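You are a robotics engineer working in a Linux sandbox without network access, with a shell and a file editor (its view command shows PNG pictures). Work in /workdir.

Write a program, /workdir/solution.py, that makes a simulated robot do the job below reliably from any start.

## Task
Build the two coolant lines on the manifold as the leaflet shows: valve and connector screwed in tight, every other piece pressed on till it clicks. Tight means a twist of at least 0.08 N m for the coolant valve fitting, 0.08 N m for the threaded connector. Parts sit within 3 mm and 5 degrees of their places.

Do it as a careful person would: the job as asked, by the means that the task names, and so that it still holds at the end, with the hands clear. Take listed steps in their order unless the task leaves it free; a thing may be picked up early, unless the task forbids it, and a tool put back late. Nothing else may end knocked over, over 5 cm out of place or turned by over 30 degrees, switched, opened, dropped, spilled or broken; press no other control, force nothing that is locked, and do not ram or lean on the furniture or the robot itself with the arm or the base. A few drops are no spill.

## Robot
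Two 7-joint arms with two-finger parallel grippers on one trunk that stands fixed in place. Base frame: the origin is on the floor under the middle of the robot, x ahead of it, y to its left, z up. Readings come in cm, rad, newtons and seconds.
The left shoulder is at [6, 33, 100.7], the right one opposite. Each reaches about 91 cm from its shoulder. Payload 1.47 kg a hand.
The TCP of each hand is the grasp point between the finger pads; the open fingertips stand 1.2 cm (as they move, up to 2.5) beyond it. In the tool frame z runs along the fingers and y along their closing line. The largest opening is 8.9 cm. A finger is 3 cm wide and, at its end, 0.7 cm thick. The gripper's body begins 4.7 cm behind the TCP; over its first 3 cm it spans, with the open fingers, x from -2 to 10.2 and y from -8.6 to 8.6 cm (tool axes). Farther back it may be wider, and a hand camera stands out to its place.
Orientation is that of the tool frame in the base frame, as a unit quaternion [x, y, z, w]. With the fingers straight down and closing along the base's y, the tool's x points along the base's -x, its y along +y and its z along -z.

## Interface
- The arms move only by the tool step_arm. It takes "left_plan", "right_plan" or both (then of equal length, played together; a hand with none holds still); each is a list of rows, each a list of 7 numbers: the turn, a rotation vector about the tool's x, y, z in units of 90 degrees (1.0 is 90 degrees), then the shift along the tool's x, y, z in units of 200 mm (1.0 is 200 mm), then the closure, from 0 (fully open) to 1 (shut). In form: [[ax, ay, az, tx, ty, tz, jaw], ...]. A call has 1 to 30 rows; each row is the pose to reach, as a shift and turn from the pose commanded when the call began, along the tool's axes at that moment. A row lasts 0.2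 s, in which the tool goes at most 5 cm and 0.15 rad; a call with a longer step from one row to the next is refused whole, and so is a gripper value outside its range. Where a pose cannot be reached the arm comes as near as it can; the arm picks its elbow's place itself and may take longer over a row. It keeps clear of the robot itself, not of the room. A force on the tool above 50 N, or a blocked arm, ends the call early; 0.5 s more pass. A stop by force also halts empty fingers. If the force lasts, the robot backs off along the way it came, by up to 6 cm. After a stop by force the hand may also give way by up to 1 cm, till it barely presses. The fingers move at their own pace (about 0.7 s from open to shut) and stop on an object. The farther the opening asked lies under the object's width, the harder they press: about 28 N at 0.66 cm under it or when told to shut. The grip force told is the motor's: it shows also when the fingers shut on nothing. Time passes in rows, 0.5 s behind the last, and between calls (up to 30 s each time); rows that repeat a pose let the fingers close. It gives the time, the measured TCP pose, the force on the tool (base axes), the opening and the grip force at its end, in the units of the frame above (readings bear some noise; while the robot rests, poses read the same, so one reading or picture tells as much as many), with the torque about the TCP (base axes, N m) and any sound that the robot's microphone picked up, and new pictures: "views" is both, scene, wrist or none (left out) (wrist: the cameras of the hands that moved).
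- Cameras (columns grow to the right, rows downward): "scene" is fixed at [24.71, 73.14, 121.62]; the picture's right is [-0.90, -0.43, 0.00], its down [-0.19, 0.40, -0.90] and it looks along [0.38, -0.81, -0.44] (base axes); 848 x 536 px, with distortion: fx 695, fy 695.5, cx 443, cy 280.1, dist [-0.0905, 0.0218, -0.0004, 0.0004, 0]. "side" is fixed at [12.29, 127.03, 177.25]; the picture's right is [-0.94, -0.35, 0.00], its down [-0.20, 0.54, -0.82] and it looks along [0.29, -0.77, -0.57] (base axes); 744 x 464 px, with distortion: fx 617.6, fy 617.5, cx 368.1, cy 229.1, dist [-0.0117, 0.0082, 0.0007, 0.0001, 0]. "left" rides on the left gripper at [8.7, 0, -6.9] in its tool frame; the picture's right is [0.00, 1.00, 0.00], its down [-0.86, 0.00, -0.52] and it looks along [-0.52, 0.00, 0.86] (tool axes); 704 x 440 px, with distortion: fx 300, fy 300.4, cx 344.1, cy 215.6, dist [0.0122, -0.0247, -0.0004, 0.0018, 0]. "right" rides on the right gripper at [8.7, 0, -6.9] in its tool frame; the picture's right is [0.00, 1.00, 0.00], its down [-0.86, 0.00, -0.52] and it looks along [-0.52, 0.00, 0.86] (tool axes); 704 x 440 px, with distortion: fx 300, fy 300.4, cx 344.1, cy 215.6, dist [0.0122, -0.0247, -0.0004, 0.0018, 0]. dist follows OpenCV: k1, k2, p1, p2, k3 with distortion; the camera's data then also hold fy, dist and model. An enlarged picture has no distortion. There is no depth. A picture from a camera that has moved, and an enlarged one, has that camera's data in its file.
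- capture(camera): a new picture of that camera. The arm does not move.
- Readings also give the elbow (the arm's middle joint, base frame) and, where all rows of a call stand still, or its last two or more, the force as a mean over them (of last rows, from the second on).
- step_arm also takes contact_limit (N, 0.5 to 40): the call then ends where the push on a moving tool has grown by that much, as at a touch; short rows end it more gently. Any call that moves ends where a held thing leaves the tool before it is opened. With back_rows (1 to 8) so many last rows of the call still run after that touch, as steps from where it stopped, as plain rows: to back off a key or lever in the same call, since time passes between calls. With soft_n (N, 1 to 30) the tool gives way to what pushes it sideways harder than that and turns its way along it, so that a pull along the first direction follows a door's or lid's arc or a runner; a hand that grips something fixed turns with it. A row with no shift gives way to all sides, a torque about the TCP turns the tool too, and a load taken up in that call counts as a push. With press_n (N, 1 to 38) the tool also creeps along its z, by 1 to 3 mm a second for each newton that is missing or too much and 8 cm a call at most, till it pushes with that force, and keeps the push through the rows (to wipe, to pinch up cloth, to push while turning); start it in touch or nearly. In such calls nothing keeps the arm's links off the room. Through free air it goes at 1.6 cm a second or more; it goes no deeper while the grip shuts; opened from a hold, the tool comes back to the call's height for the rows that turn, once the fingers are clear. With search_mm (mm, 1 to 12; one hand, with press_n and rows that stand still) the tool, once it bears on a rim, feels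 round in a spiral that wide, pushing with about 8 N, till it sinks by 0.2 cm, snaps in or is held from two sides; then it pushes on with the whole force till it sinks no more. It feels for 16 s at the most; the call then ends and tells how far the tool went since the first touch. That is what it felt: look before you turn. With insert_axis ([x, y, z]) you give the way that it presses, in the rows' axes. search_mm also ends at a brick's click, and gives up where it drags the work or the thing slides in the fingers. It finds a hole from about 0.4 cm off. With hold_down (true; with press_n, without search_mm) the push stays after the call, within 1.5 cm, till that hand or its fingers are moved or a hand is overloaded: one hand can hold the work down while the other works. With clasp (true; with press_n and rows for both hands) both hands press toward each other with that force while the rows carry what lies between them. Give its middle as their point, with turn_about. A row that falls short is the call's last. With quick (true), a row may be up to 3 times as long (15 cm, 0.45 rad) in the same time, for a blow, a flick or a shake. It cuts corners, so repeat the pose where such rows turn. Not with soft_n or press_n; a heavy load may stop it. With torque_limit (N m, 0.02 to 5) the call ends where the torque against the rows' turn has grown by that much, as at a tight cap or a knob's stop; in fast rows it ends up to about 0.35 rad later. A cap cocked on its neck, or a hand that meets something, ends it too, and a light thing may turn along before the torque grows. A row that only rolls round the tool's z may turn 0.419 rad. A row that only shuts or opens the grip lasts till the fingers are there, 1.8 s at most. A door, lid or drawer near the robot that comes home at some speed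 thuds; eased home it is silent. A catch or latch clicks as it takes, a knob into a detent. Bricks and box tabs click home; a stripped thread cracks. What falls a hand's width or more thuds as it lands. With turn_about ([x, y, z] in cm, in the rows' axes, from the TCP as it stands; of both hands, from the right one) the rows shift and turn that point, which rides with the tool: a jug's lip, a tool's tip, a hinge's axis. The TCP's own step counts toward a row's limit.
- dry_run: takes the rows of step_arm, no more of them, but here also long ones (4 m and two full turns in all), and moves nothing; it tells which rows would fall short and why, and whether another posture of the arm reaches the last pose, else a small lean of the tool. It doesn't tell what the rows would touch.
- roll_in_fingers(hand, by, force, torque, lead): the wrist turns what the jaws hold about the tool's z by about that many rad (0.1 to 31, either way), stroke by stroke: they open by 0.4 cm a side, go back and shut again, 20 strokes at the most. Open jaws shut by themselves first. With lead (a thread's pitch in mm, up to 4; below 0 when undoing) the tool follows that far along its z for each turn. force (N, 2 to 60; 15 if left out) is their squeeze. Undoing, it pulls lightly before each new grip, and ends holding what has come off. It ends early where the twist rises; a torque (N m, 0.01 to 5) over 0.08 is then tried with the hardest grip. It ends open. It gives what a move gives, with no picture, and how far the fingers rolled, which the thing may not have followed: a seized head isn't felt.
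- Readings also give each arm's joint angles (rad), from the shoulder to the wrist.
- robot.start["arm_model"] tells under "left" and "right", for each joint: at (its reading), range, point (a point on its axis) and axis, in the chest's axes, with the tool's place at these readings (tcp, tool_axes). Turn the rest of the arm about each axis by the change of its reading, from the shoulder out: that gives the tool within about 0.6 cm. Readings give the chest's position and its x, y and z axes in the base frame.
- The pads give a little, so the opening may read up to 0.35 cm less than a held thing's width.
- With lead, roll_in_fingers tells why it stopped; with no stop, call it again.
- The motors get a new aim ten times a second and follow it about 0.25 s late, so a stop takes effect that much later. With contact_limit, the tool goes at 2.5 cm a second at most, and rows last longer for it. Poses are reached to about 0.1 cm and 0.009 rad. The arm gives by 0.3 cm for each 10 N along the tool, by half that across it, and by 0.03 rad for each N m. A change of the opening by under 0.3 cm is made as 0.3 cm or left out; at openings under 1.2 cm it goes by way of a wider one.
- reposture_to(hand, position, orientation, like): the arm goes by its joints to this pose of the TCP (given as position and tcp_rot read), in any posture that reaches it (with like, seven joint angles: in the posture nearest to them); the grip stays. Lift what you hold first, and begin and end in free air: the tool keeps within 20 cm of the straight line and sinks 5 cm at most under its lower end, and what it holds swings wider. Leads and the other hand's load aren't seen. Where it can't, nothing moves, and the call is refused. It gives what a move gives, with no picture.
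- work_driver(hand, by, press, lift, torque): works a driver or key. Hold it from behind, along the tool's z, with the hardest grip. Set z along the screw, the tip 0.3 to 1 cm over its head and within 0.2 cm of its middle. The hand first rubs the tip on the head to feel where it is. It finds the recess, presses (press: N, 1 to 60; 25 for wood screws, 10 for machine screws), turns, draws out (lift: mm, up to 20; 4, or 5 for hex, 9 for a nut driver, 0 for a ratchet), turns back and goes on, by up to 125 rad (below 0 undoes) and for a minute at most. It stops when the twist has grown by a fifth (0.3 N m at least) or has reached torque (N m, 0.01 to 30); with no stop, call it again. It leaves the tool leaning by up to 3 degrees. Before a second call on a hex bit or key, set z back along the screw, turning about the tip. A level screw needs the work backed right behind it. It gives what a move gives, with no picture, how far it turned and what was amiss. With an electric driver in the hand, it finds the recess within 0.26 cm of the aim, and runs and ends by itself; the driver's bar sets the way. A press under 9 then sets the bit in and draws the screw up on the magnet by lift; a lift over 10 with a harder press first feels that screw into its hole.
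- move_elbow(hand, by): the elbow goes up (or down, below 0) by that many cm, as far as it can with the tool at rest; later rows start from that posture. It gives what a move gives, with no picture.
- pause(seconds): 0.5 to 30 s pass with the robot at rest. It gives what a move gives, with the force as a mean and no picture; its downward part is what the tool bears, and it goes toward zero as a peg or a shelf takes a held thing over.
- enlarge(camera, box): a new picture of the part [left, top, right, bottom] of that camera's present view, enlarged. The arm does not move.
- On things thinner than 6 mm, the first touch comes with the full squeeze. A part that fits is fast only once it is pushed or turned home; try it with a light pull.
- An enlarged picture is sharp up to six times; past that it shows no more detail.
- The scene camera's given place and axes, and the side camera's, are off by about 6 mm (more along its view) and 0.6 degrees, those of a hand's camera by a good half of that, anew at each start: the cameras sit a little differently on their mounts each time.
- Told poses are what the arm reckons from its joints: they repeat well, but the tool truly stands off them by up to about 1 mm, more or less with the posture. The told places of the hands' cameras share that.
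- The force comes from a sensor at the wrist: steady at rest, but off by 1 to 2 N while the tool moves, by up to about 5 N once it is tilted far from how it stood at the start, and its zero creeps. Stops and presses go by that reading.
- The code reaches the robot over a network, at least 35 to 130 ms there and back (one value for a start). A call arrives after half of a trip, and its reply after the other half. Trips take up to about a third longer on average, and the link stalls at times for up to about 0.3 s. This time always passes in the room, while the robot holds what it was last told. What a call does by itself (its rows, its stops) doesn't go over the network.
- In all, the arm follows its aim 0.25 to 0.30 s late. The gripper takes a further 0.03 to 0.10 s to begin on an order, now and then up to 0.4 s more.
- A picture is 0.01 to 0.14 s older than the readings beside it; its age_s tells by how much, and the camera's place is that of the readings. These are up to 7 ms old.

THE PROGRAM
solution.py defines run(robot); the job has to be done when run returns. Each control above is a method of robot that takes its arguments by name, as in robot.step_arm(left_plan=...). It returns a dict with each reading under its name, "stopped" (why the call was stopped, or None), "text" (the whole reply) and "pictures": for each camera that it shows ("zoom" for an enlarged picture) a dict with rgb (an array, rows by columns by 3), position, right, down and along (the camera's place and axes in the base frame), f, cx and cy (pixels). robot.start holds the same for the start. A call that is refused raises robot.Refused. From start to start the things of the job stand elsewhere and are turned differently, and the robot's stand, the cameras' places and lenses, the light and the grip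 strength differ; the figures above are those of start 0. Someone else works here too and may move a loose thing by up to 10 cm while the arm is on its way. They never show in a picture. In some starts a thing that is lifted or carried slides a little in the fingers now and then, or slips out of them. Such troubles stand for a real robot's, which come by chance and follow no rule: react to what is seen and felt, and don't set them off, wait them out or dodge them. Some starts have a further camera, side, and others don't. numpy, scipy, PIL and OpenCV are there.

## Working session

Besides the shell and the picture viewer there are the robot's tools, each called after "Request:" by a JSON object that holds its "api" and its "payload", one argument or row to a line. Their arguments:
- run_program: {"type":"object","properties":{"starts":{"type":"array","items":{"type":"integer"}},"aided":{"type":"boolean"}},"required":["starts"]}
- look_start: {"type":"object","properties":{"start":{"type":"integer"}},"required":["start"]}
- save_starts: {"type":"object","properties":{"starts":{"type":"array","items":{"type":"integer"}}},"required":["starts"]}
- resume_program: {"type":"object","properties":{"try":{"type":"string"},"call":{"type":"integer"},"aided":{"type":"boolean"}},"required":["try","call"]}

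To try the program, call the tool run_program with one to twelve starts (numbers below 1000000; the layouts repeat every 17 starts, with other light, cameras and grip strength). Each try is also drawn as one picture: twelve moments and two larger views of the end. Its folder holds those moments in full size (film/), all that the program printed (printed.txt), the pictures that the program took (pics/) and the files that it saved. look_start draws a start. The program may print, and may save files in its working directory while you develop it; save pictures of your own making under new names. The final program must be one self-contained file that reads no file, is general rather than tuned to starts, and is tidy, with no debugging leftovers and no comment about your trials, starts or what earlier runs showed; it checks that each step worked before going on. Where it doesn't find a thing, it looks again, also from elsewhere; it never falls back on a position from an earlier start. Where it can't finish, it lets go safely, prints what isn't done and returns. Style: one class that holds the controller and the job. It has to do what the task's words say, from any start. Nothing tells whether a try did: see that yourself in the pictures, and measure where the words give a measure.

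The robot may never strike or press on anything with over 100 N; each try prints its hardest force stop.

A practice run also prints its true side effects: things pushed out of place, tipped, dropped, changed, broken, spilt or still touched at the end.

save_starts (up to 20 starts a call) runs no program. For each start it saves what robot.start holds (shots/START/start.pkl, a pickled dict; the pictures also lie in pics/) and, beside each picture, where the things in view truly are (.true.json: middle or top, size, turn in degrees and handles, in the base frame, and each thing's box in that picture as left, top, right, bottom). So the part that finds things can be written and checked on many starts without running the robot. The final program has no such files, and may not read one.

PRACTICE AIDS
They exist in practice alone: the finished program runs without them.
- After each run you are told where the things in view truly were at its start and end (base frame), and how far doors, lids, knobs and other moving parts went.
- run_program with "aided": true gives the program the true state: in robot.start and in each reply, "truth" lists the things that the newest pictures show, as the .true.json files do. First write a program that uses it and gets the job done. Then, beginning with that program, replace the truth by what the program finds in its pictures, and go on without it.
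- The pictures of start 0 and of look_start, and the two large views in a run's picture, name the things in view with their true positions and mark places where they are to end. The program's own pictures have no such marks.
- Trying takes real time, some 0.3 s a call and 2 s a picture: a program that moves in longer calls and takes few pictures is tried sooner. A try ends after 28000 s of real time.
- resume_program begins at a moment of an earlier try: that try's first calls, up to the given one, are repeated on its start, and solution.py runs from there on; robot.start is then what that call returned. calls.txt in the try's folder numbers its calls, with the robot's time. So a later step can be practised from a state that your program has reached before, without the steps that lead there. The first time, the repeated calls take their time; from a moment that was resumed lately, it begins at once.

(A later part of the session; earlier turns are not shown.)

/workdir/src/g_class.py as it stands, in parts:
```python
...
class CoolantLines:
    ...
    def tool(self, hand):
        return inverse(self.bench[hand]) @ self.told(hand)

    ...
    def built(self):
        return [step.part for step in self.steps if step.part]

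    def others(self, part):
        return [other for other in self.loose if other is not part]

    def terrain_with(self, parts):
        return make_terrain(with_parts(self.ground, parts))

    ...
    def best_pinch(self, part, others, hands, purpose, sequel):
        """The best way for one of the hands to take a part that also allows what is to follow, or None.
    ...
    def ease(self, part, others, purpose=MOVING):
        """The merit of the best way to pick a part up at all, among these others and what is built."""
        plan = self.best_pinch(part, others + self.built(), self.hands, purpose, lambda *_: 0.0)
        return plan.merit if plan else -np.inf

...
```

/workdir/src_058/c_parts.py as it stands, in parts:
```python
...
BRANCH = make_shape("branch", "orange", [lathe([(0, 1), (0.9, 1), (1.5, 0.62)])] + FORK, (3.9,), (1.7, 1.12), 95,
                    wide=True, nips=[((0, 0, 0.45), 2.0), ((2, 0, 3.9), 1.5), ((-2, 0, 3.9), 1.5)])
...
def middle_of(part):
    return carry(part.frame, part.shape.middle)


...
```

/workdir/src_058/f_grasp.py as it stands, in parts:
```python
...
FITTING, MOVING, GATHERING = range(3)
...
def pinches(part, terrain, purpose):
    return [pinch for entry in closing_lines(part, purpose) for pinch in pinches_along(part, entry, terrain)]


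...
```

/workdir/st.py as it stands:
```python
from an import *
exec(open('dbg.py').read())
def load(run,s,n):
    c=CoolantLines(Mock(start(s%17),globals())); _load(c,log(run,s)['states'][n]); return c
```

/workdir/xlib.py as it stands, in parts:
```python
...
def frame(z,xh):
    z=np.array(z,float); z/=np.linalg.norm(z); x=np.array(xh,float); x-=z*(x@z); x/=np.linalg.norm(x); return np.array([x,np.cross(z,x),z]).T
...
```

View /workdir/v/h.png

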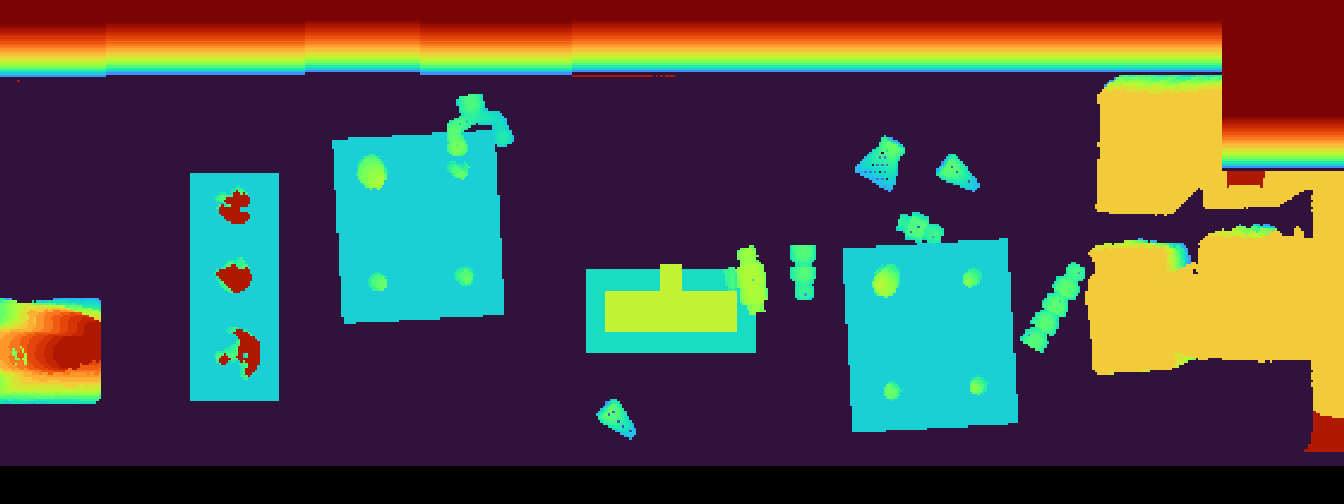

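```bash
cd /workdir && export OMP_NUM_THREADS=1 OPENBLAS_NUM_THREADS=1; python - <<'E'
from st import *
np.set_printoptions(precision=2,suppress=True,linewidth=200)
for n in (139,206,271,337,400,463):
    c=load(59,10,n); p=[p for p in c.loose if p.shape is BRANCH][0]
    pl=c.best_pinch(p,c.others(p)+c.built(),c.hands,GATHERING,lambda *_:0.0)
    ter=c.terrain_with(c.others(p))
    ms=pinches(p,ter,MOVING)
    print(n,middle_of(p),p.frame[:3,2],'moving opts',len(ms),c.ease(p,c.others(p)),'gather',pl and (pl.merit,pl.width,pl.tool[:3,1],pl.tool[:3,2],pl.hand))
E
cat v/simA.txt | cut -c1-200
```

```text
139 [15.64 16.3   1.12] [-0.97 -0.23  0.07] moving opts 0 -inf gather (np.float64(2.3426050195184436), np.float64(5.569028107314303), array([-0.5 , -0.87, -0.  ]), array([ 0.43, -0.25, -0.87]), 'left')
206 [15.11 15.52  1.17] [-0.96 -0.27  0.06] moving opts 0 -inf gather (np.float64(2.3964101615137756), np.float64(5.5836537460376325), array([-0.5 , -0.87,  0.  ]), array([ 0.43, -0.25, -0.87]), 'left')
271 [16.53 11.7   0.91] [-0.37 -0.93 -0.06] moving opts 7 -inf gather (np.float64(1.8681199476405992), np.float64(4.886038941761043), array([-0.26, -0.97,  0.  ]), array([ 0.48, -0.13, -0.87]), 'left')
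337 [16.43  7.62  0.97] [ 0.44 -0.89 -0.08] moving opts 0 -inf gather (np.float64(1.9800715950284595), np.float64(5.5509647055387985), array([-0., -1.,  0.]), array([ 0.5 , -0.  , -0.87]), 'left')
400 [16.44  4.78  0.97] [ 0.44 -0.89 -0.08] moving opts 0 -inf gather (np.float64(1.8930698359108635), np.float64(5.5505665759743295), array([-0., -1.,  0.]), array([ 0.82, -0.  , -0.57]), 'left')
463 [16.77 -3.61  0.96] [ 0.14 -0.99 -0.08] moving opts 2 -inf gather (np.float64(1.7866217924242647), np.float64(5.4790257312246995), array([-0.26, -0.97,  0.  ]), array([ 0.65, -0.17, -0.74]), 'left')
```

```bash
cd /workdir; cat v/simA.txt; ps aux | grep sim.py | head; wc -l src/*; cat mk.sh
```

```text
agent    13323  0.0  0.0   4320  2680 ?        S    11:43   0:00 grep sim.py
   262 src/a_core.py
   175 src/b_view.py
    96 src/c_parts.py
   243 src/d_fit.py
   171 src/e_map.py
   190 src/f_grasp.py
  1116 src/g_class.py
  2253 total
#!/bin/bash
cd /workdir; if [ "$1" = final ]; then cat src/*.py > solution.py; else (cat src/*.py dbg.py; echo "${1}") > solution.py; fi; python -c "import ast;ast.parse(open('solution.py').read())"
```

```bash
cd /workdir; cat src/a_core.py src/b_view.py src/c_parts.py
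```

```text
"""Builds the two coolant lines on the manifold.

Lengths are in cm and poses are 4 x 4 matrices. Once the manifold is found, things are placed in the bench frame:
its origin is on the bench top under the manifold's middle, x points to the inlet (the back), y to the valve's port.
A part's frame has its origin in the middle of its foot, z toward its top and x along its wide side.
"""
from functools import lru_cache
from itertools import islice, product
from types import SimpleNamespace

import cv2
import numpy as np
from scipy.optimize import least_squares
from scipy.spatial import ConvexHull
from scipy.spatial.transform import Rotation

X, Y, Z = np.eye(3)
HANDS = ("left", "right")


class Record(SimpleNamespace):
    """Named values that belong together; a record equals only itself."""
    __eq__, __ne__, __hash__ = object.__eq__, object.__ne__, object.__hash__


# ---------------------------------------------------------------- geometry

def unit(v):
    v = np.asarray(v, float)
    return v / np.maximum(np.linalg.norm(v, axis=-1, keepdims=True), 1e-9)


def length(v):
    return np.linalg.norm(v, axis=-1)


def rot_y(angle):
    c, s, o = np.cos(angle), np.sin(angle), np.zeros_like(angle, float)
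    return np.stack([c, o, s, o, o + 1, o, -s, o, c], -1).reshape(np.shape(angle) + (3, 3))


def rot_z(angle):
    c, s, o = np.cos(angle), np.sin(angle), np.zeros_like(angle, float)
    return np.stack([c, -s, o, s, c, o, o, o, o + 1], -1).reshape(np.shape(angle) + (3, 3))


def rot(vector):
    return Rotation.from_rotvec(vector).as_matrix()


def rot_vector(matrix):
    return Rotation.from_matrix(matrix).as_rotvec()


def yaw_of(frame):
    return np.arctan2(frame[1, 0], frame[0, 0])


def pose(turn=np.eye(3), place=(0, 0, 0)):
    turn, place = np.asarray(turn, float), np.asarray(place, float)
    out = np.zeros(np.broadcast_shapes(turn.shape[:-2], place.shape[:-1]) + (4, 4))
    out[..., :3, :3], out[..., :3, 3], out[..., 3, 3] = turn, place, 1
    return out


def shifted(frame, shift):
    return pose(frame[..., :3, :3], frame[..., :3, 3] + shift)


def turned(frame, turn, pivot):
    return pose(turn @ frame[:3, :3], pivot + turn @ (frame[:3, 3] - pivot))


def inverse(frame):
    return np.linalg.inv(frame)


def carry(frame, points):
    """Points given in a frame (or in each of a stack of frames), in the frame's parent."""
    points = np.asarray(points, float)
    origin = frame[..., :3, 3] if points.ndim == 1 else frame[..., None, :3, 3]
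    return points @ np.swapaxes(frame[..., :3, :3], -1, -2) + origin


def angle_between(a, b):
    return np.arccos(np.clip((unit(a) * unit(b)).sum(-1), -1, 1))


def box_points(low, high, step):
    """Points on the faces of a box."""
    ticks = [np.linspace(a, b, int(np.ceil((b - a) / step)) + 1) for a, b in zip(low, high)]
    grid = np.stack(np.meshgrid(*ticks), -1).reshape(-1, 3)
    return grid[(np.isclose(grid, low) | np.isclose(grid, high)).any(1)]


# ---------------------------------------------------------------- the arms and hands

WIDEST = 8.9
PAD_HALF, PAD_LENGTH, PAD_THICK = 1.5, 4.0, 0.7
CAMERA = pose(np.array([[0, 1, 0], [-0.856, 0, -0.517], [-0.517, 0, 0.856]]).T, (8.7, 0, -6.9))
TOOL_DOWN = np.diag([1.0, -1.0, -1.0])
ARM_RADIUS = 6.5
HAND_BALLS = np.array([(0, 0, -10), (5, 0, -8), (0, 0, -2)])
PLATFORM_FRONT, PLATFORM_TOP = 22.0, 75.0


def fingertip(opening):
    """How far the fingertips stand beyond the TCP."""
    return float(np.interp(opening, [0, 3.2, 4.4, 5.5, 7.2, 8.9], [2.45, 2.45, 2.33, 2.15, 1.77, 1.2]))


@lru_cache(maxsize=None)
def hand_points(opening):
    """Points on the fingers and on the rest of the hand, in the tool frame."""
    side, tip = opening / 2, fingertip(opening)
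    finger = np.vstack([box_points((-PAD_HALF, side, tip - PAD_LENGTH), (PAD_HALF, side + PAD_THICK, tip), 0.5),
                        box_points((-0.9, side + 0.9, tip - PAD_LENGTH), (0.9, side + 1.25, tip - 0.9), 0.6)])
    joints = [(side + 0.3, -4.7), (side + 0.3, tip - 4.5), (side + 1.5, tip - 4.4), (side + 4.8, tip - 6.8),
              (side + 4.4, tip - 9)]
    link = np.array([(x, y, z) for a, b in zip(joints, joints[1:]) for y, z in np.linspace(a, b, 4)
                     for x in (-1.2, 0, 1.2)])
    body = np.vstack([link, link * [1, -1, 1], box_points((-2.4, -5.2, -8), (2.4, 5.2, -4.7), 1.7),
                      box_points((-3.7, -5.2, -15), (3.7, 5.2, -9), 2.1), box_points((-5.8, -2, -12), (-3, 2, -8.2), 2),
                      box_points((7.2, -1.6, -10.1), (11, 1.6, -6.3), 1.9), np.linspace((4, 0, -12), (7, 0, -9.5), 3)])
    return np.vstack([finger, finger * [1, -1, 1]]), body


def arm_geometry(start, hand):
    """The arm's links, found by turning the told joints back to zero."""
    model, chest = start["arm_model"][hand], pose(np.array(start["chest axes"]).T, start["chest position"])
    frame, points, axes = chest, [], []
    for reading, point, axis in zip(model["at"], np.array(model["point"]), unit(model["axis"])):
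        points.append(carry(frame, point))
        axes.append(frame[:3, :3] @ axis)
        frame = frame @ turned(pose(), rot(-reading * axis), point)
    tool = frame @ pose(np.array(model["tool_axes"]).T, model["tcp"])
    upper, fore = (points[3] - points[0]) * [1, 0, 1], (points[5] - points[3]) * [1, 0, 1]
    return Record(shoulder=points[0], upper=upper, fore=fore, last=(tool[:3, 3] - points[5]) * [1, 0, 1],
                  sign=np.sign([axis[2 - i % 2] for i, axis in enumerate(axes)]), tool=np.round(tool[:3, :3]),
                  straight=np.arctan2(upper[0], upper[2]) - np.arctan2(fore[0], fore[2]),
                  limits=np.array(model["range"]).T)


def forward(arm, joints):
    """The tool's pose and the centres of balls that cover the arm (the elbow first), for each set of joints."""
    q = np.moveaxis(np.asarray(joints, float) * arm.sign, -1, 0)
    upper = rot_z(q[0]) @ rot_y(q[1]) @ rot_z(q[2])
    fore = upper @ rot_y(q[3])
    last = fore @ rot_z(q[4]) @ rot_y(q[5])
    elbow = arm.shoulder + upper @ arm.upper
    wrist = elbow + fore @ arm.fore
    balls = [elbow] + [elbow + fore @ (arm.fore * [1, 1, share]) for share in (0.2, 0.45, 0.7, 0.85, 1)]
    balls += [wrist + last @ (arm.last * [1, 1, share]) for share in (0, 0.25)]
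    return pose(last @ rot_z(q[6]) @ arm.tool, wrist + last @ arm.last), np.stack(balls, -2)


def postures(arm, tool, finer=None):
    """Joint sets that put the tool at a pose, in closed form for a range of angles of the last joint."""
    q7 = np.linspace(-2.9, 2.9, 117) if finer is None else finer
    last = tool[:3, :3] @ arm.tool.T @ rot_z(-q7)
    span = tool[:3, 3] - last @ arm.last - arm.shoulder
    a, b = length(arm.upper), length(arm.fore)
    cosine = (length(span) ** 2 - a * a - b * b) / (2 * a * b)
    q4 = arm.straight + np.arccos(np.clip(cosine, -1, 1))
    folded = arm.upper + rot_y(q4) @ arm.fore
    slant, span = np.arctan2(folded[:, 0], folded[:, 2]), unit(span)
    along = (last[:, :, 1] * span).sum(1)
    across = unit(last[:, :, 1] - along[:, None] * span)
    swivel = -along / np.tan(q4 - slant) / np.sqrt(np.maximum(1 - along ** 2, 1e-9))
    ok = (abs(cosine) < 0.96) & (abs(swivel) < 1)
    if finer is None and 0 < ok.sum() < 30:
        return postures(arm, tool, (q7[ok, None] + [-0.025, -0.0125, 0, 0.0125]).ravel())
    q7, last, q4, slant, span, across, swivel = (v[ok] for v in (q7, last, q4, slant, span, across, swivel[:, None]))
    found = []
    for side, flip in product((1, -1), (1, -1)):
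        normal = swivel * across + side * np.sqrt(1 - swivel ** 2) * np.cross(span, across)
        upper = np.stack([normal, np.cross(span, normal), span], -1) @ rot_y(-slant)
        wrist = np.swapaxes(upper @ rot_y(q4), 1, 2) @ last
        found.append(np.stack([np.arctan2(flip * upper[:, 1, 2], flip * upper[:, 0, 2]),
                               flip * np.arccos(np.clip(upper[:, 2, 2], -1, 1)),
                               np.arctan2(flip * upper[:, 2, 1], -flip * upper[:, 2, 0]), q4,
                               np.arctan2(-wrist[:, 0, 1], wrist[:, 1, 1]),
                               np.arctan2(-wrist[:, 2, 0], wrist[:, 2, 2]), q7], -1))
    joints = np.concatenate(found) * arm.sign
    allowed = ((joints > arm.limits[0] + 0.14) & (joints < arm.limits[1] - 0.14)).all(1)
    return joints[allowed & (joints[:, 1] * arm.sign[1] > -0.9) & (abs(joints[:, 2]) < 0.7)]


def strain(arm, joints):
    """How awkward postures are: twisted, near a joint's end, stretched out or with too many axes in line."""
    room = np.minimum(joints - arm.limits[0], arm.limits[1] - joints)
    bend = joints[..., 3] * arm.sign[3] - arm.straight
    return (5 * (np.maximum(0, 0.6 - room) ** 2).sum(-1) + 8 * np.maximum(0, 0.75 - bend) ** 2
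            + joints ** 2 @ [0, 0, 0.5, 0, 0.3, 0, 0.04] + 1.5 * np.exp(-(joints[..., 1] ** 2 + joints[..., 5] ** 2) / 0.25))


def misses(arm, joints, tools):
    """How far joint sets miss tool poses, and how that shrinks as each joint turns."""
    now = forward(arm, joints[:, None] + np.vstack([np.zeros(7), 1e-4 * np.eye(7)]))[0]
    turn = tools[:, None, :3, :3] @ np.swapaxes(now[..., :3, :3], -1, -2)
    miss = np.concatenate([(tools[:, None, :3, 3] - now[..., :3, 3]) / 15,
                           rot_vector(turn.reshape(-1, 3, 3)).reshape(-1, 8, 3)], -1)
    return miss[:, 0], (miss[:, :1] - miss[:, 1:]) / 1e-4


def freedom(arm, joints):
    """How far postures are from such in which the tool cannot move some way, and the elbow swings at random."""
    return np.linalg.svd(misses(arm, joints, forward(arm, joints)[0])[1], compute_uv=False)[:, -1]


def steer(arm, joints, tools, rounds=8):
    """Joint sets near the given ones that come as near to the tool poses as they can."""
    joints = np.array(joints, float)
    for _ in range(rounds):
        miss, slope = misses(arm, joints, tools)
        step = (slope @ np.linalg.solve(np.swapaxes(slope, 1, 2) @ slope + 0.004 * np.eye(6), miss[..., None]))[..., 0]
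        joints += step * 0.25 / np.maximum(0.25, abs(step).max(1, keepdims=True))
        joints = np.clip(joints, arm.limits[0] + 0.1, arm.limits[1] - 0.1)
        joints[:, 3] = arm.sign[3] * np.maximum(joints[:, 3] * arm.sign[3], arm.straight + 0.25)
    return joints


def homing(arm, joints, goal, places, shares):
    """The postures on a way toward a goal posture, with the TCP at these places as these shares of it are done.

    An arm that is led by its tool moves its joints as little as it can, so it ends with its elbow elsewhere. Each
    turn of the tool is chosen from the posture that the arm then has, so that the wrist bends the goal's way.
    """
    way = [joints]
    for place, before, share in zip(places[1:], shares, shares[1:]):
        wish = way[-1] + (goal - way[-1]) * (share - before) / max(1 - before, 1e-6)
        wish[:4] = steer(arm, wish[None], pose(forward(arm, wish)[0][:3, :3], place)[None], 2)[0, :4]
        turn = rot_vector(forward(arm, goal)[0][:3, :3] @ forward(arm, wish)[0][:3, :3].T)
        tool = pose(rot(turn * np.clip(3 * share - 2, 0, 1) ** 2) @ forward(arm, wish)[0][:3, :3], place)
        way.append(steer(arm, way[-1][None], tool[None], 3)[0])
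    way.append(steer(arm, way[-1][None], forward(arm, goal)[0][None])[0])
    return np.array(way)


def in_steps(corners, shares, swing):
    """Places along corners, each with the share of a swing of the joints that is done there, in small even steps."""
    effort = np.cumsum([0, *(length(np.diff(corners, axis=0)) / 3 + np.diff(shares) * swing / 0.12)])
    at = np.linspace(0, effort[-1], int(effort[-1]) + 3)
    return np.stack([np.interp(at, effort, column) for column in np.transpose(corners)], -1), np.interp(at, effort, shares)


def apart(a, b):
    """The distance and the angle between poses."""
    cosine = ((a[..., :3, :3] * b[..., :3, :3]).sum((-1, -2)) - 1) / 2
    return length((a - b)[..., :3, 3]), np.arccos(np.clip(cosine, -1, 1))


def in_strides(arm, way):
    """A way of postures taken anew, so that the tool goes in even strides of at most 2.5 cm and 0.11 rad."""
    way = np.vstack([np.linspace(a, b, 4, endpoint=False) for a, b in zip(way, way[1:])] + [way[-1]])
    tools = forward(arm, way)[0]
    distance, angle = apart(tools[:-1], tools[1:])
    effort = np.cumsum([0, *np.max([distance / 2.5, angle / 0.11, abs(np.diff(way, axis=0)).max(1) / 0.15], 0) + 1e-6])
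    at = np.linspace(0, effort[-1], int(effort[-1]) + 2)
    return np.stack([np.interp(at, effort, column) for column in way.T], -1)


# ---------------------------------------------------------------- pictures

def white_of(rgb):
    """The camera's colour cast and brightness, from the grey of floor and walls and the green of the bench."""
    pixels = cv2.GaussianBlur(rgb.astype(np.float32), (0, 0), 1.5)[::4, ::4].reshape(-1, 3)
    pixels, white = pixels[pixels.mean(1) > 50], np.ones(3)
    for tolerance in (0.25, 0.12, 0.06, 0.06):
        seen = pixels / white
        grey = pixels[np.ptp(seen, axis=1) < tolerance * seen.mean(1)]
        white = np.median(grey / grey.mean(1, keepdims=True), 0) if len(grey) else white
    seen = pixels / white
    bench = seen[is_bench(seen), 1]
    return white * np.median(bench if len(bench) else seen[:, 1]) / 100


def is_bench(rgb):
    r, g, b = np.moveaxis(rgb, -1, 0)
    return (g > 1.075 * r) & (g > 1.055 * b) & (g < 1.4 * r)


def is_teal(rgb):
    r, g, b = np.moveaxis(rgb, -1, 0)
    return (b > 1.2 * r) & (g > 1.1 * r) & (b > g) & (b < 1.35 * g)


def is_grey(rgb, darkest, lightest):
    light = rgb.mean(-1)
    return (np.ptp(rgb, axis=-1) < 0.1 * light + 3) & (light > darkest) & (light < lightest) & ~is_bench(rgb)


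def project(view, points):
    seen = carry(view.to_camera, points)
    return view.centre + view.focal * seen[..., :2] / np.maximum(seen[..., 2:], 0.5)


def rays(view, pixels):
    """The directions in which pixels look, with a depth of one."""
    flat = (np.asarray(pixels, float) - view.centre) / view.focal
    return np.concatenate([flat, np.ones_like(flat[..., :1])], -1) @ view.to_camera[:3, :3]


def on_level(view, pixels, height):
    ray = rays(view, pixels)
    return view.eye + ray * (height - view.eye[2]) / np.minimum(ray[..., 2:], -1e-3)


def sample(view, image, points):
    """An image's values where a grid of points appears in it; zero outside."""
    at = project(view, points).astype(np.float32)
    return cv2.remap(np.asarray(image, np.float32), at[..., 0], at[..., 1], cv2.INTER_LINEAR)


def mounted(view, mount):
    """Sets a view's camera from its told pose and the mount's error: a turn and a shift."""
    camera = view.told @ pose(rot(mount[:3]), mount[3:6])
    view.eye, view.to_camera = camera[:3, 3], inverse(camera)
    return view


def make_view(picture, white, mount, opening, bench):
    rgb, focal, centre = picture["rgb"], picture["f"], np.array([picture["cx"], picture["cy"]])
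    if "dist" in picture:
        lens = np.array([[focal, 0, centre[0]], [0, focal, centre[1]], [0, 0, 1]])
        rgb = cv2.undistort(rgb, lens, np.array(picture["dist"], float))
    axes = rot(rot_vector(np.array([picture["right"], picture["down"], picture["along"]]).T))
    view = mounted(Record(rgb=(rgb / white).astype(np.float32), told=inverse(bench) @ pose(axes, picture["position"]),
                          focal=focal, centre=centre, glare=(rgb.max(-1) > 248) & (rgb.min(-1) > 80), paints={}), mount)
    view.soft = cv2.GaussianBlur(view.rgb, (0, 0), 0.9)
    hidden = np.zeros(rgb.shape[:2], np.uint8)
    side, tip = opening / 2, fingertip(opening)
    for sign in (1, -1):
        for low, high in (((-1.8, side - 0.25, tip - 4.5), (1.8, side + 1.5, tip + 0.3)),
                          ((-1.8, side - 0.25, -5), (1.8, side + 3.5, tip - 3.7))):
            corners = carry(view.told @ inverse(CAMERA), np.array(list(product(*zip(low, high)))) * [1, sign, 1])
            cv2.fillConvexPoly(hidden, cv2.convexHull(project(view, corners).astype(np.int32)), 1)
    view.open = hidden == 0
    return view


# ---------------------------------------------------------------- the manifold

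BASE_HALF, BASE_TOP = (3.5, 7.0), 1.2
BLOCK_HALF, BLOCK_TOP = (1.7, 5.5), 3.6
INLET_REACH = 3.9
PORTS, PORT_RADIUS = np.array([(0, 3.6, BLOCK_TOP), (0, -3.6, BLOCK_TOP)]), 0.68
SCREWS = np.array([(x, y, 1.25) for x in (-2.7, 2.7) for y in (-6.1, 6.1)])


def find_manifold(views, near=None):
    """The bench frame that best shows a steel block on a teal base on the green bench, and how well it does.

    With a frame given as near, that one is only made more exact.
    """
    def outline(half, height):
        points = box_points((-half[0], -half[1], -9), (half[0], half[1], 9), 1.5)
        return points[points[:, 2] == 0] + height * Z

    marks = [box_points((-1.3, -5.1, BLOCK_TOP), (1.3, 5.1, BLOCK_TOP), 1.5), outline((3.0, 6.6), BASE_TOP),
             outline((4.4, 7.9), 0)]
    maps = [[cv2.GaussianBlur((mask & view.open).astype(np.float32), (0, 0), 1)
             for mask in (is_grey(view.soft, 85, 300), is_teal(view.soft), is_bench(view.soft))] for view in views]

    def best_of(frames):
        score = 1.0
        for i, points in enumerate(marks):
            points = carry(frames, points)
            score = score * (sum(sample(view, images[i], points).mean(1) for view, images in zip(views, maps))
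                             / (sum(sample(view, view.open, points).mean(1) for view in views) + 0.3)) ** (1 / 3)
        return score.max(), frames[score.argmax()]

    found = [] if near is None else [best_of(near[None])]
    for view, (steel, teal, _) in zip(views, maps if near is None else ()):
        spots = np.argwhere((steel[::3, ::3] > 0.8) & (cv2.blur(teal, (41, 41))[::3, ::3] > 0.12))[:, ::-1] * 3
        spots = spots[::len(spots) // 200 + 1]
        for height in np.arange(61, 90, 4.0) if len(spots) else ():
            places = on_level(view, spots, height + BLOCK_TOP) - BLOCK_TOP * Z
            headings = np.arctan2(places[:, 1], places[:, 0]) + np.radians(np.arange(-80, 81, 10))[:, None]
            found.append(best_of(pose(rot_z(headings), places).reshape(-1, 4, 4)))
    if not found:
        return None, 0.0
    score, best = max(found, key=lambda entry: entry[0])
    steps = np.array(list(product(range(-2, 3), range(-2, 3), range(-2, 3), (-1, 0, 1))))
    for size in (1.6, 0.8, 0.4, 0.2):
        score, best = best_of(pose(rot_z(0.07 * size * steps[:, 3]) @ best[:3, :3], best[:3, 3] + size * steps[:, :3]))
    return best, score


def find_marks(view, bench, reach):
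    """The manifold's screws and ports in a view, as pairs of a bench-frame point and a pixel."""
    step = 0.035
    ticks = step * np.arange(-int((reach + 0.9) / step), int((reach + 0.9) / step) + 1)
    patch = np.stack(np.meshgrid(ticks, ticks, [0.0]), -1)[:, :, 0]
    radius = np.hypot(*np.meshgrid(*[step * np.arange(-24, 25)] * 2))
    screw = np.interp(radius, [0.19, 0.25, 0.42, 0.48], [-0.5, 1, 1, 0])[7:-7, 7:-7].astype(np.float32)
    rim = np.exp(-((radius - PORT_RADIUS) / 0.05) ** 2).astype(np.float32)
    marks = []
    for point in np.vstack([SCREWS, PORTS]):
        grid = carry(bench, point + patch)
        image = sample(view, view.rgb.mean(-1), grid)
        if point[2] == BLOCK_TOP:
            image = cv2.GaussianBlur(image, (0, 0), 0.8)
            image = np.minimum(np.hypot(*np.gradient(image)), 4).astype(np.float32)
        template = rim if point[2] == BLOCK_TOP else screw
        match = cv2.matchTemplate(image, template, cv2.TM_CCOEFF_NORMED)
        _, best, _, (column, row) = cv2.minMaxLoc(match)
        place = grid[row + len(template) // 2, column + len(template) // 2]
        if best > (0.4 if point[2] == BLOCK_TOP else 0.72) and sample(view, view.open, place[None, None])[0, 0] > 0.9:
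            marks.append((point, project(view, place)))
    return marks


def calibrate(views, bench):
    """The bench frame and the error of the camera's mount that agree with all views, and how many marks do."""
    def unpack(values):
        return bench @ pose(rot_z(values[3]), values[:3]), values[4:]

    def misses(values, marks):
        frame, mount = unpack(values)
        out = []
        for view, seen in zip(views, marks):
            mounted(view, mount)
            for point, pixel in seen:
                point = carry(frame, point)
                out.append((project(view, point) - pixel) * length(point - view.eye) / view.focal)
        return np.concatenate([*out, mount * [10, 10, 10, 0.15, 0.15, 0.1]])

    values = np.zeros(10)
    for reach in (1.4, 0.4):
        marks = [find_marks(view, unpack(values)[0], reach) for view in views]
        for scale in (0.3, 0.05):
            values = least_squares(misses, values, args=(marks,), loss="cauchy", f_scale=scale, x_scale="jac").x
        left = length(misses(values, marks)[:-6].reshape(-1, 2))
    return *unpack(values), int((left < 0.12).sum())


# ---------------------------------------------------------------- the parts

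def lathe(profile, sides=28, at=0.0):
    angles = np.arange(sides) * 2 * np.pi / sides
    return np.array([(at + r * np.cos(a), r * np.sin(a), z) for z, r in profile for a in angles])


def ball(top, at=0.0):
    return lathe([(top - 0.6 + 0.75 * np.sin(a), 0.75 * np.cos(a)) for a in np.linspace(-0.927, 0.927, 9)], 20, at)


def tube(begin, end):
    knob = lathe([(0.56 * np.sin(a), 0.56 * np.cos(a)) for a in np.linspace(-1.2, 1.2, 5)], 12)[:, [0, 2, 1]]
    return np.vstack([knob + (begin[0], 0, begin[1]), knob + (end[0], 0, end[1])])


def hose(beads):
    return [piece + 1.7 * i * Z for i in range(beads) for piece in (lathe([(0, 1), (0.82, 1), (1.58, 0.46)]), ball(2.6))]


def skin_of(piece):
    """Points a finger's margin apart all over a convex piece."""
    corners = piece[ConvexHull(piece).simplices]
    shares = np.array([(i, j, 12 - i - j) for i in range(13) for j in range(13 - i)]) / 12
    points = (shares @ corners).reshape(-1, 3)
    return points[np.unique(np.round(points / 0.14), axis=0, return_index=True)[1]]


def make_shape(name, colour, pieces, waist, crown=None, lie=90, wide=False, swivels=False, extra=(), nips=()):
    """A part as convex pieces.

    The waist lists the heights at which pads hold it for fitting. Nips are lesser places to take it by, as a point
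    and a width along x. The crown is the fingertips' height and the width along y when it is taken from above.
    Lie is how far it is tipped when it lies on its side. A part that swivels can still be aimed once it is on.
    """
    points = np.vstack(pieces)
    ends, height = np.cumsum([len(piece) for piece in pieces]), points[:, 2].max()
    return Record(name=name, colour=colour, points=points, pieces=list(zip([0, *ends], ends)), height=height,
                  middle=height / 2 * Z, radius=length(points - height / 2 * Z).max(), waist=np.outer(waist, Z),
                  crown=crown or (height - 1.25, 1.45), lie=np.radians(lie), wide=wide, swivels=swivels, nips=nips,
                  skin=np.vstack([skin_of(piece) for piece in [*pieces, *extra]]))


THREAD = [lathe([(0, 0.61), (0.9, 0.61)]), lathe([(0.9, 1.1), (2.1, 1.1)], 6)]
HANDLE = box_points((-0.35, -2.1, 2.25), (0.35, -1.45, 3.9), 0.35)
LEVER = np.vstack([box_points((-0.24, -2.04, 2.3), (0.24, -1.48, 3.86), 0.12),
                   lathe([(-1.15, 0.43), (-1.3, 0.43), (-1.45, 0.43)], 16)[:, [0, 2, 1]] + 3.08 * Z])
MOUTH = [lathe([(3.08, 0.3), (3.6, 0.26)], 12, at) for at in (-1.42, 1.42)]
FORK = [piece for s in (1, -1)
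        for piece in (tube((0, 1.54), (1.88 * s, 2.28)), tube((2 * s, 2.47), (2 * s, 3.3)), ball(4.5, 2 * s))]
BEAD_WAISTS = (1.7 * np.arange(4)[:, None] + [0.1, 0.4, 0.7]).ravel()
VALVE = make_shape("valve", "orange", THREAD + [lathe([(2.1, 0.92), (2.38, 1.1), (3.67, 1.1), (4.24, 0.59)]), ball(5.4)],
                   (2.5, 2.8, 3.1, 3.4, 3.65), extra=[HANDLE], nips=[((0, 0, 1.5), 2.2)])
CONNECTOR = make_shape("connector", "orange", THREAD + [lathe([(2.1, 0.59), (2.6, 0.59)]), ball(3.6)],
                       (1.0, 1.25, 1.5, 1.75, 2.0), nips=[((0, 0, 3.0), 1.5)])
SHORT_HOSE = make_shape("short hose", "blue", hose(2), BEAD_WAISTS[:6], nips=[((0, 0, 3.7), 1.5)])
LONG_HOSE = make_shape("long hose", "blue", hose(4), BEAD_WAISTS)
BRANCH = make_shape("branch", "orange", [lathe([(0, 1), (0.9, 1), (1.5, 0.62)])] + FORK, (3.9,), (1.7, 1.12), 95,
                    wide=True, nips=[((0, 0, 0.45), 2.0), ((2, 0, 3.9), 1.5), ((-2, 0, 3.9), 1.5)])
ROUND_NOZZLE = make_shape("round nozzle", "orange", [lathe([(0, 1), (0.8, 1), (3.2, 0.36)])], (0.1, 0.3, 0.5, 0.7),
                          (2.3, 1.15), 106, swivels=True)
FLAT_NOZZLE = make_shape("flat nozzle", "orange",
                         [lathe([(0, 1.02), (0.86, 0.99)]), np.vstack([lathe([(0.86, 0.93)]), *MOUTH])],
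                         (0.15, 0.3, 0.45, 0.6, 0.75), (2.8, 0.92), 105, wide=True, swivels=True)

SOCKET_DEPTH, JOINT, SEATED = 0.9, 0.3 * Z, 0.15
THREAD_DEPTH, LEAD_IN = 0.9, 0.5
THREAD_TURNS, THREAD_PITCH_MM = 3, 1.4


def leaflet_steps():
    """The parts in the leaflet's order, each with its finished pose and the step whose part carries it."""
    steps = []
    for shape, under, offset in ((VALVE, None, PORTS[0]), (CONNECTOR, None, PORTS[1]), (SHORT_HOSE, 1, 0 * Y),
                                 (BRANCH, 2, 0 * Y), (ROUND_NOZZLE, 3, -2 * Y), (ROUND_NOZZLE, 3, 2 * Y),
                                 (LONG_HOSE, 0, 0 * Y), (FLAT_NOZZLE, 6, 0 * Y)):
        below = None if under is None else steps[under]
        foot = offset + (below.frame[:3, 3] + (below.shape.height - SOCKET_DEPTH) * Z if below else -THREAD_DEPTH * Z)
        steps.append(Record(shape=shape, frame=pose(rot_z(-np.pi / 2), foot), below=below, part=None,
                            fast=False, done=False))
    return steps


def middle_of(part):
    return carry(part.frame, part.shape.middle)


def distance_between(part, other):
    return length(middle_of(part) - middle_of(other))


def lying(shape, heading):
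    """The turn of a part that lies on its side with its top toward a heading."""
    return rot_z(heading + np.pi / 2) @ rot(shape.lie * X)
```

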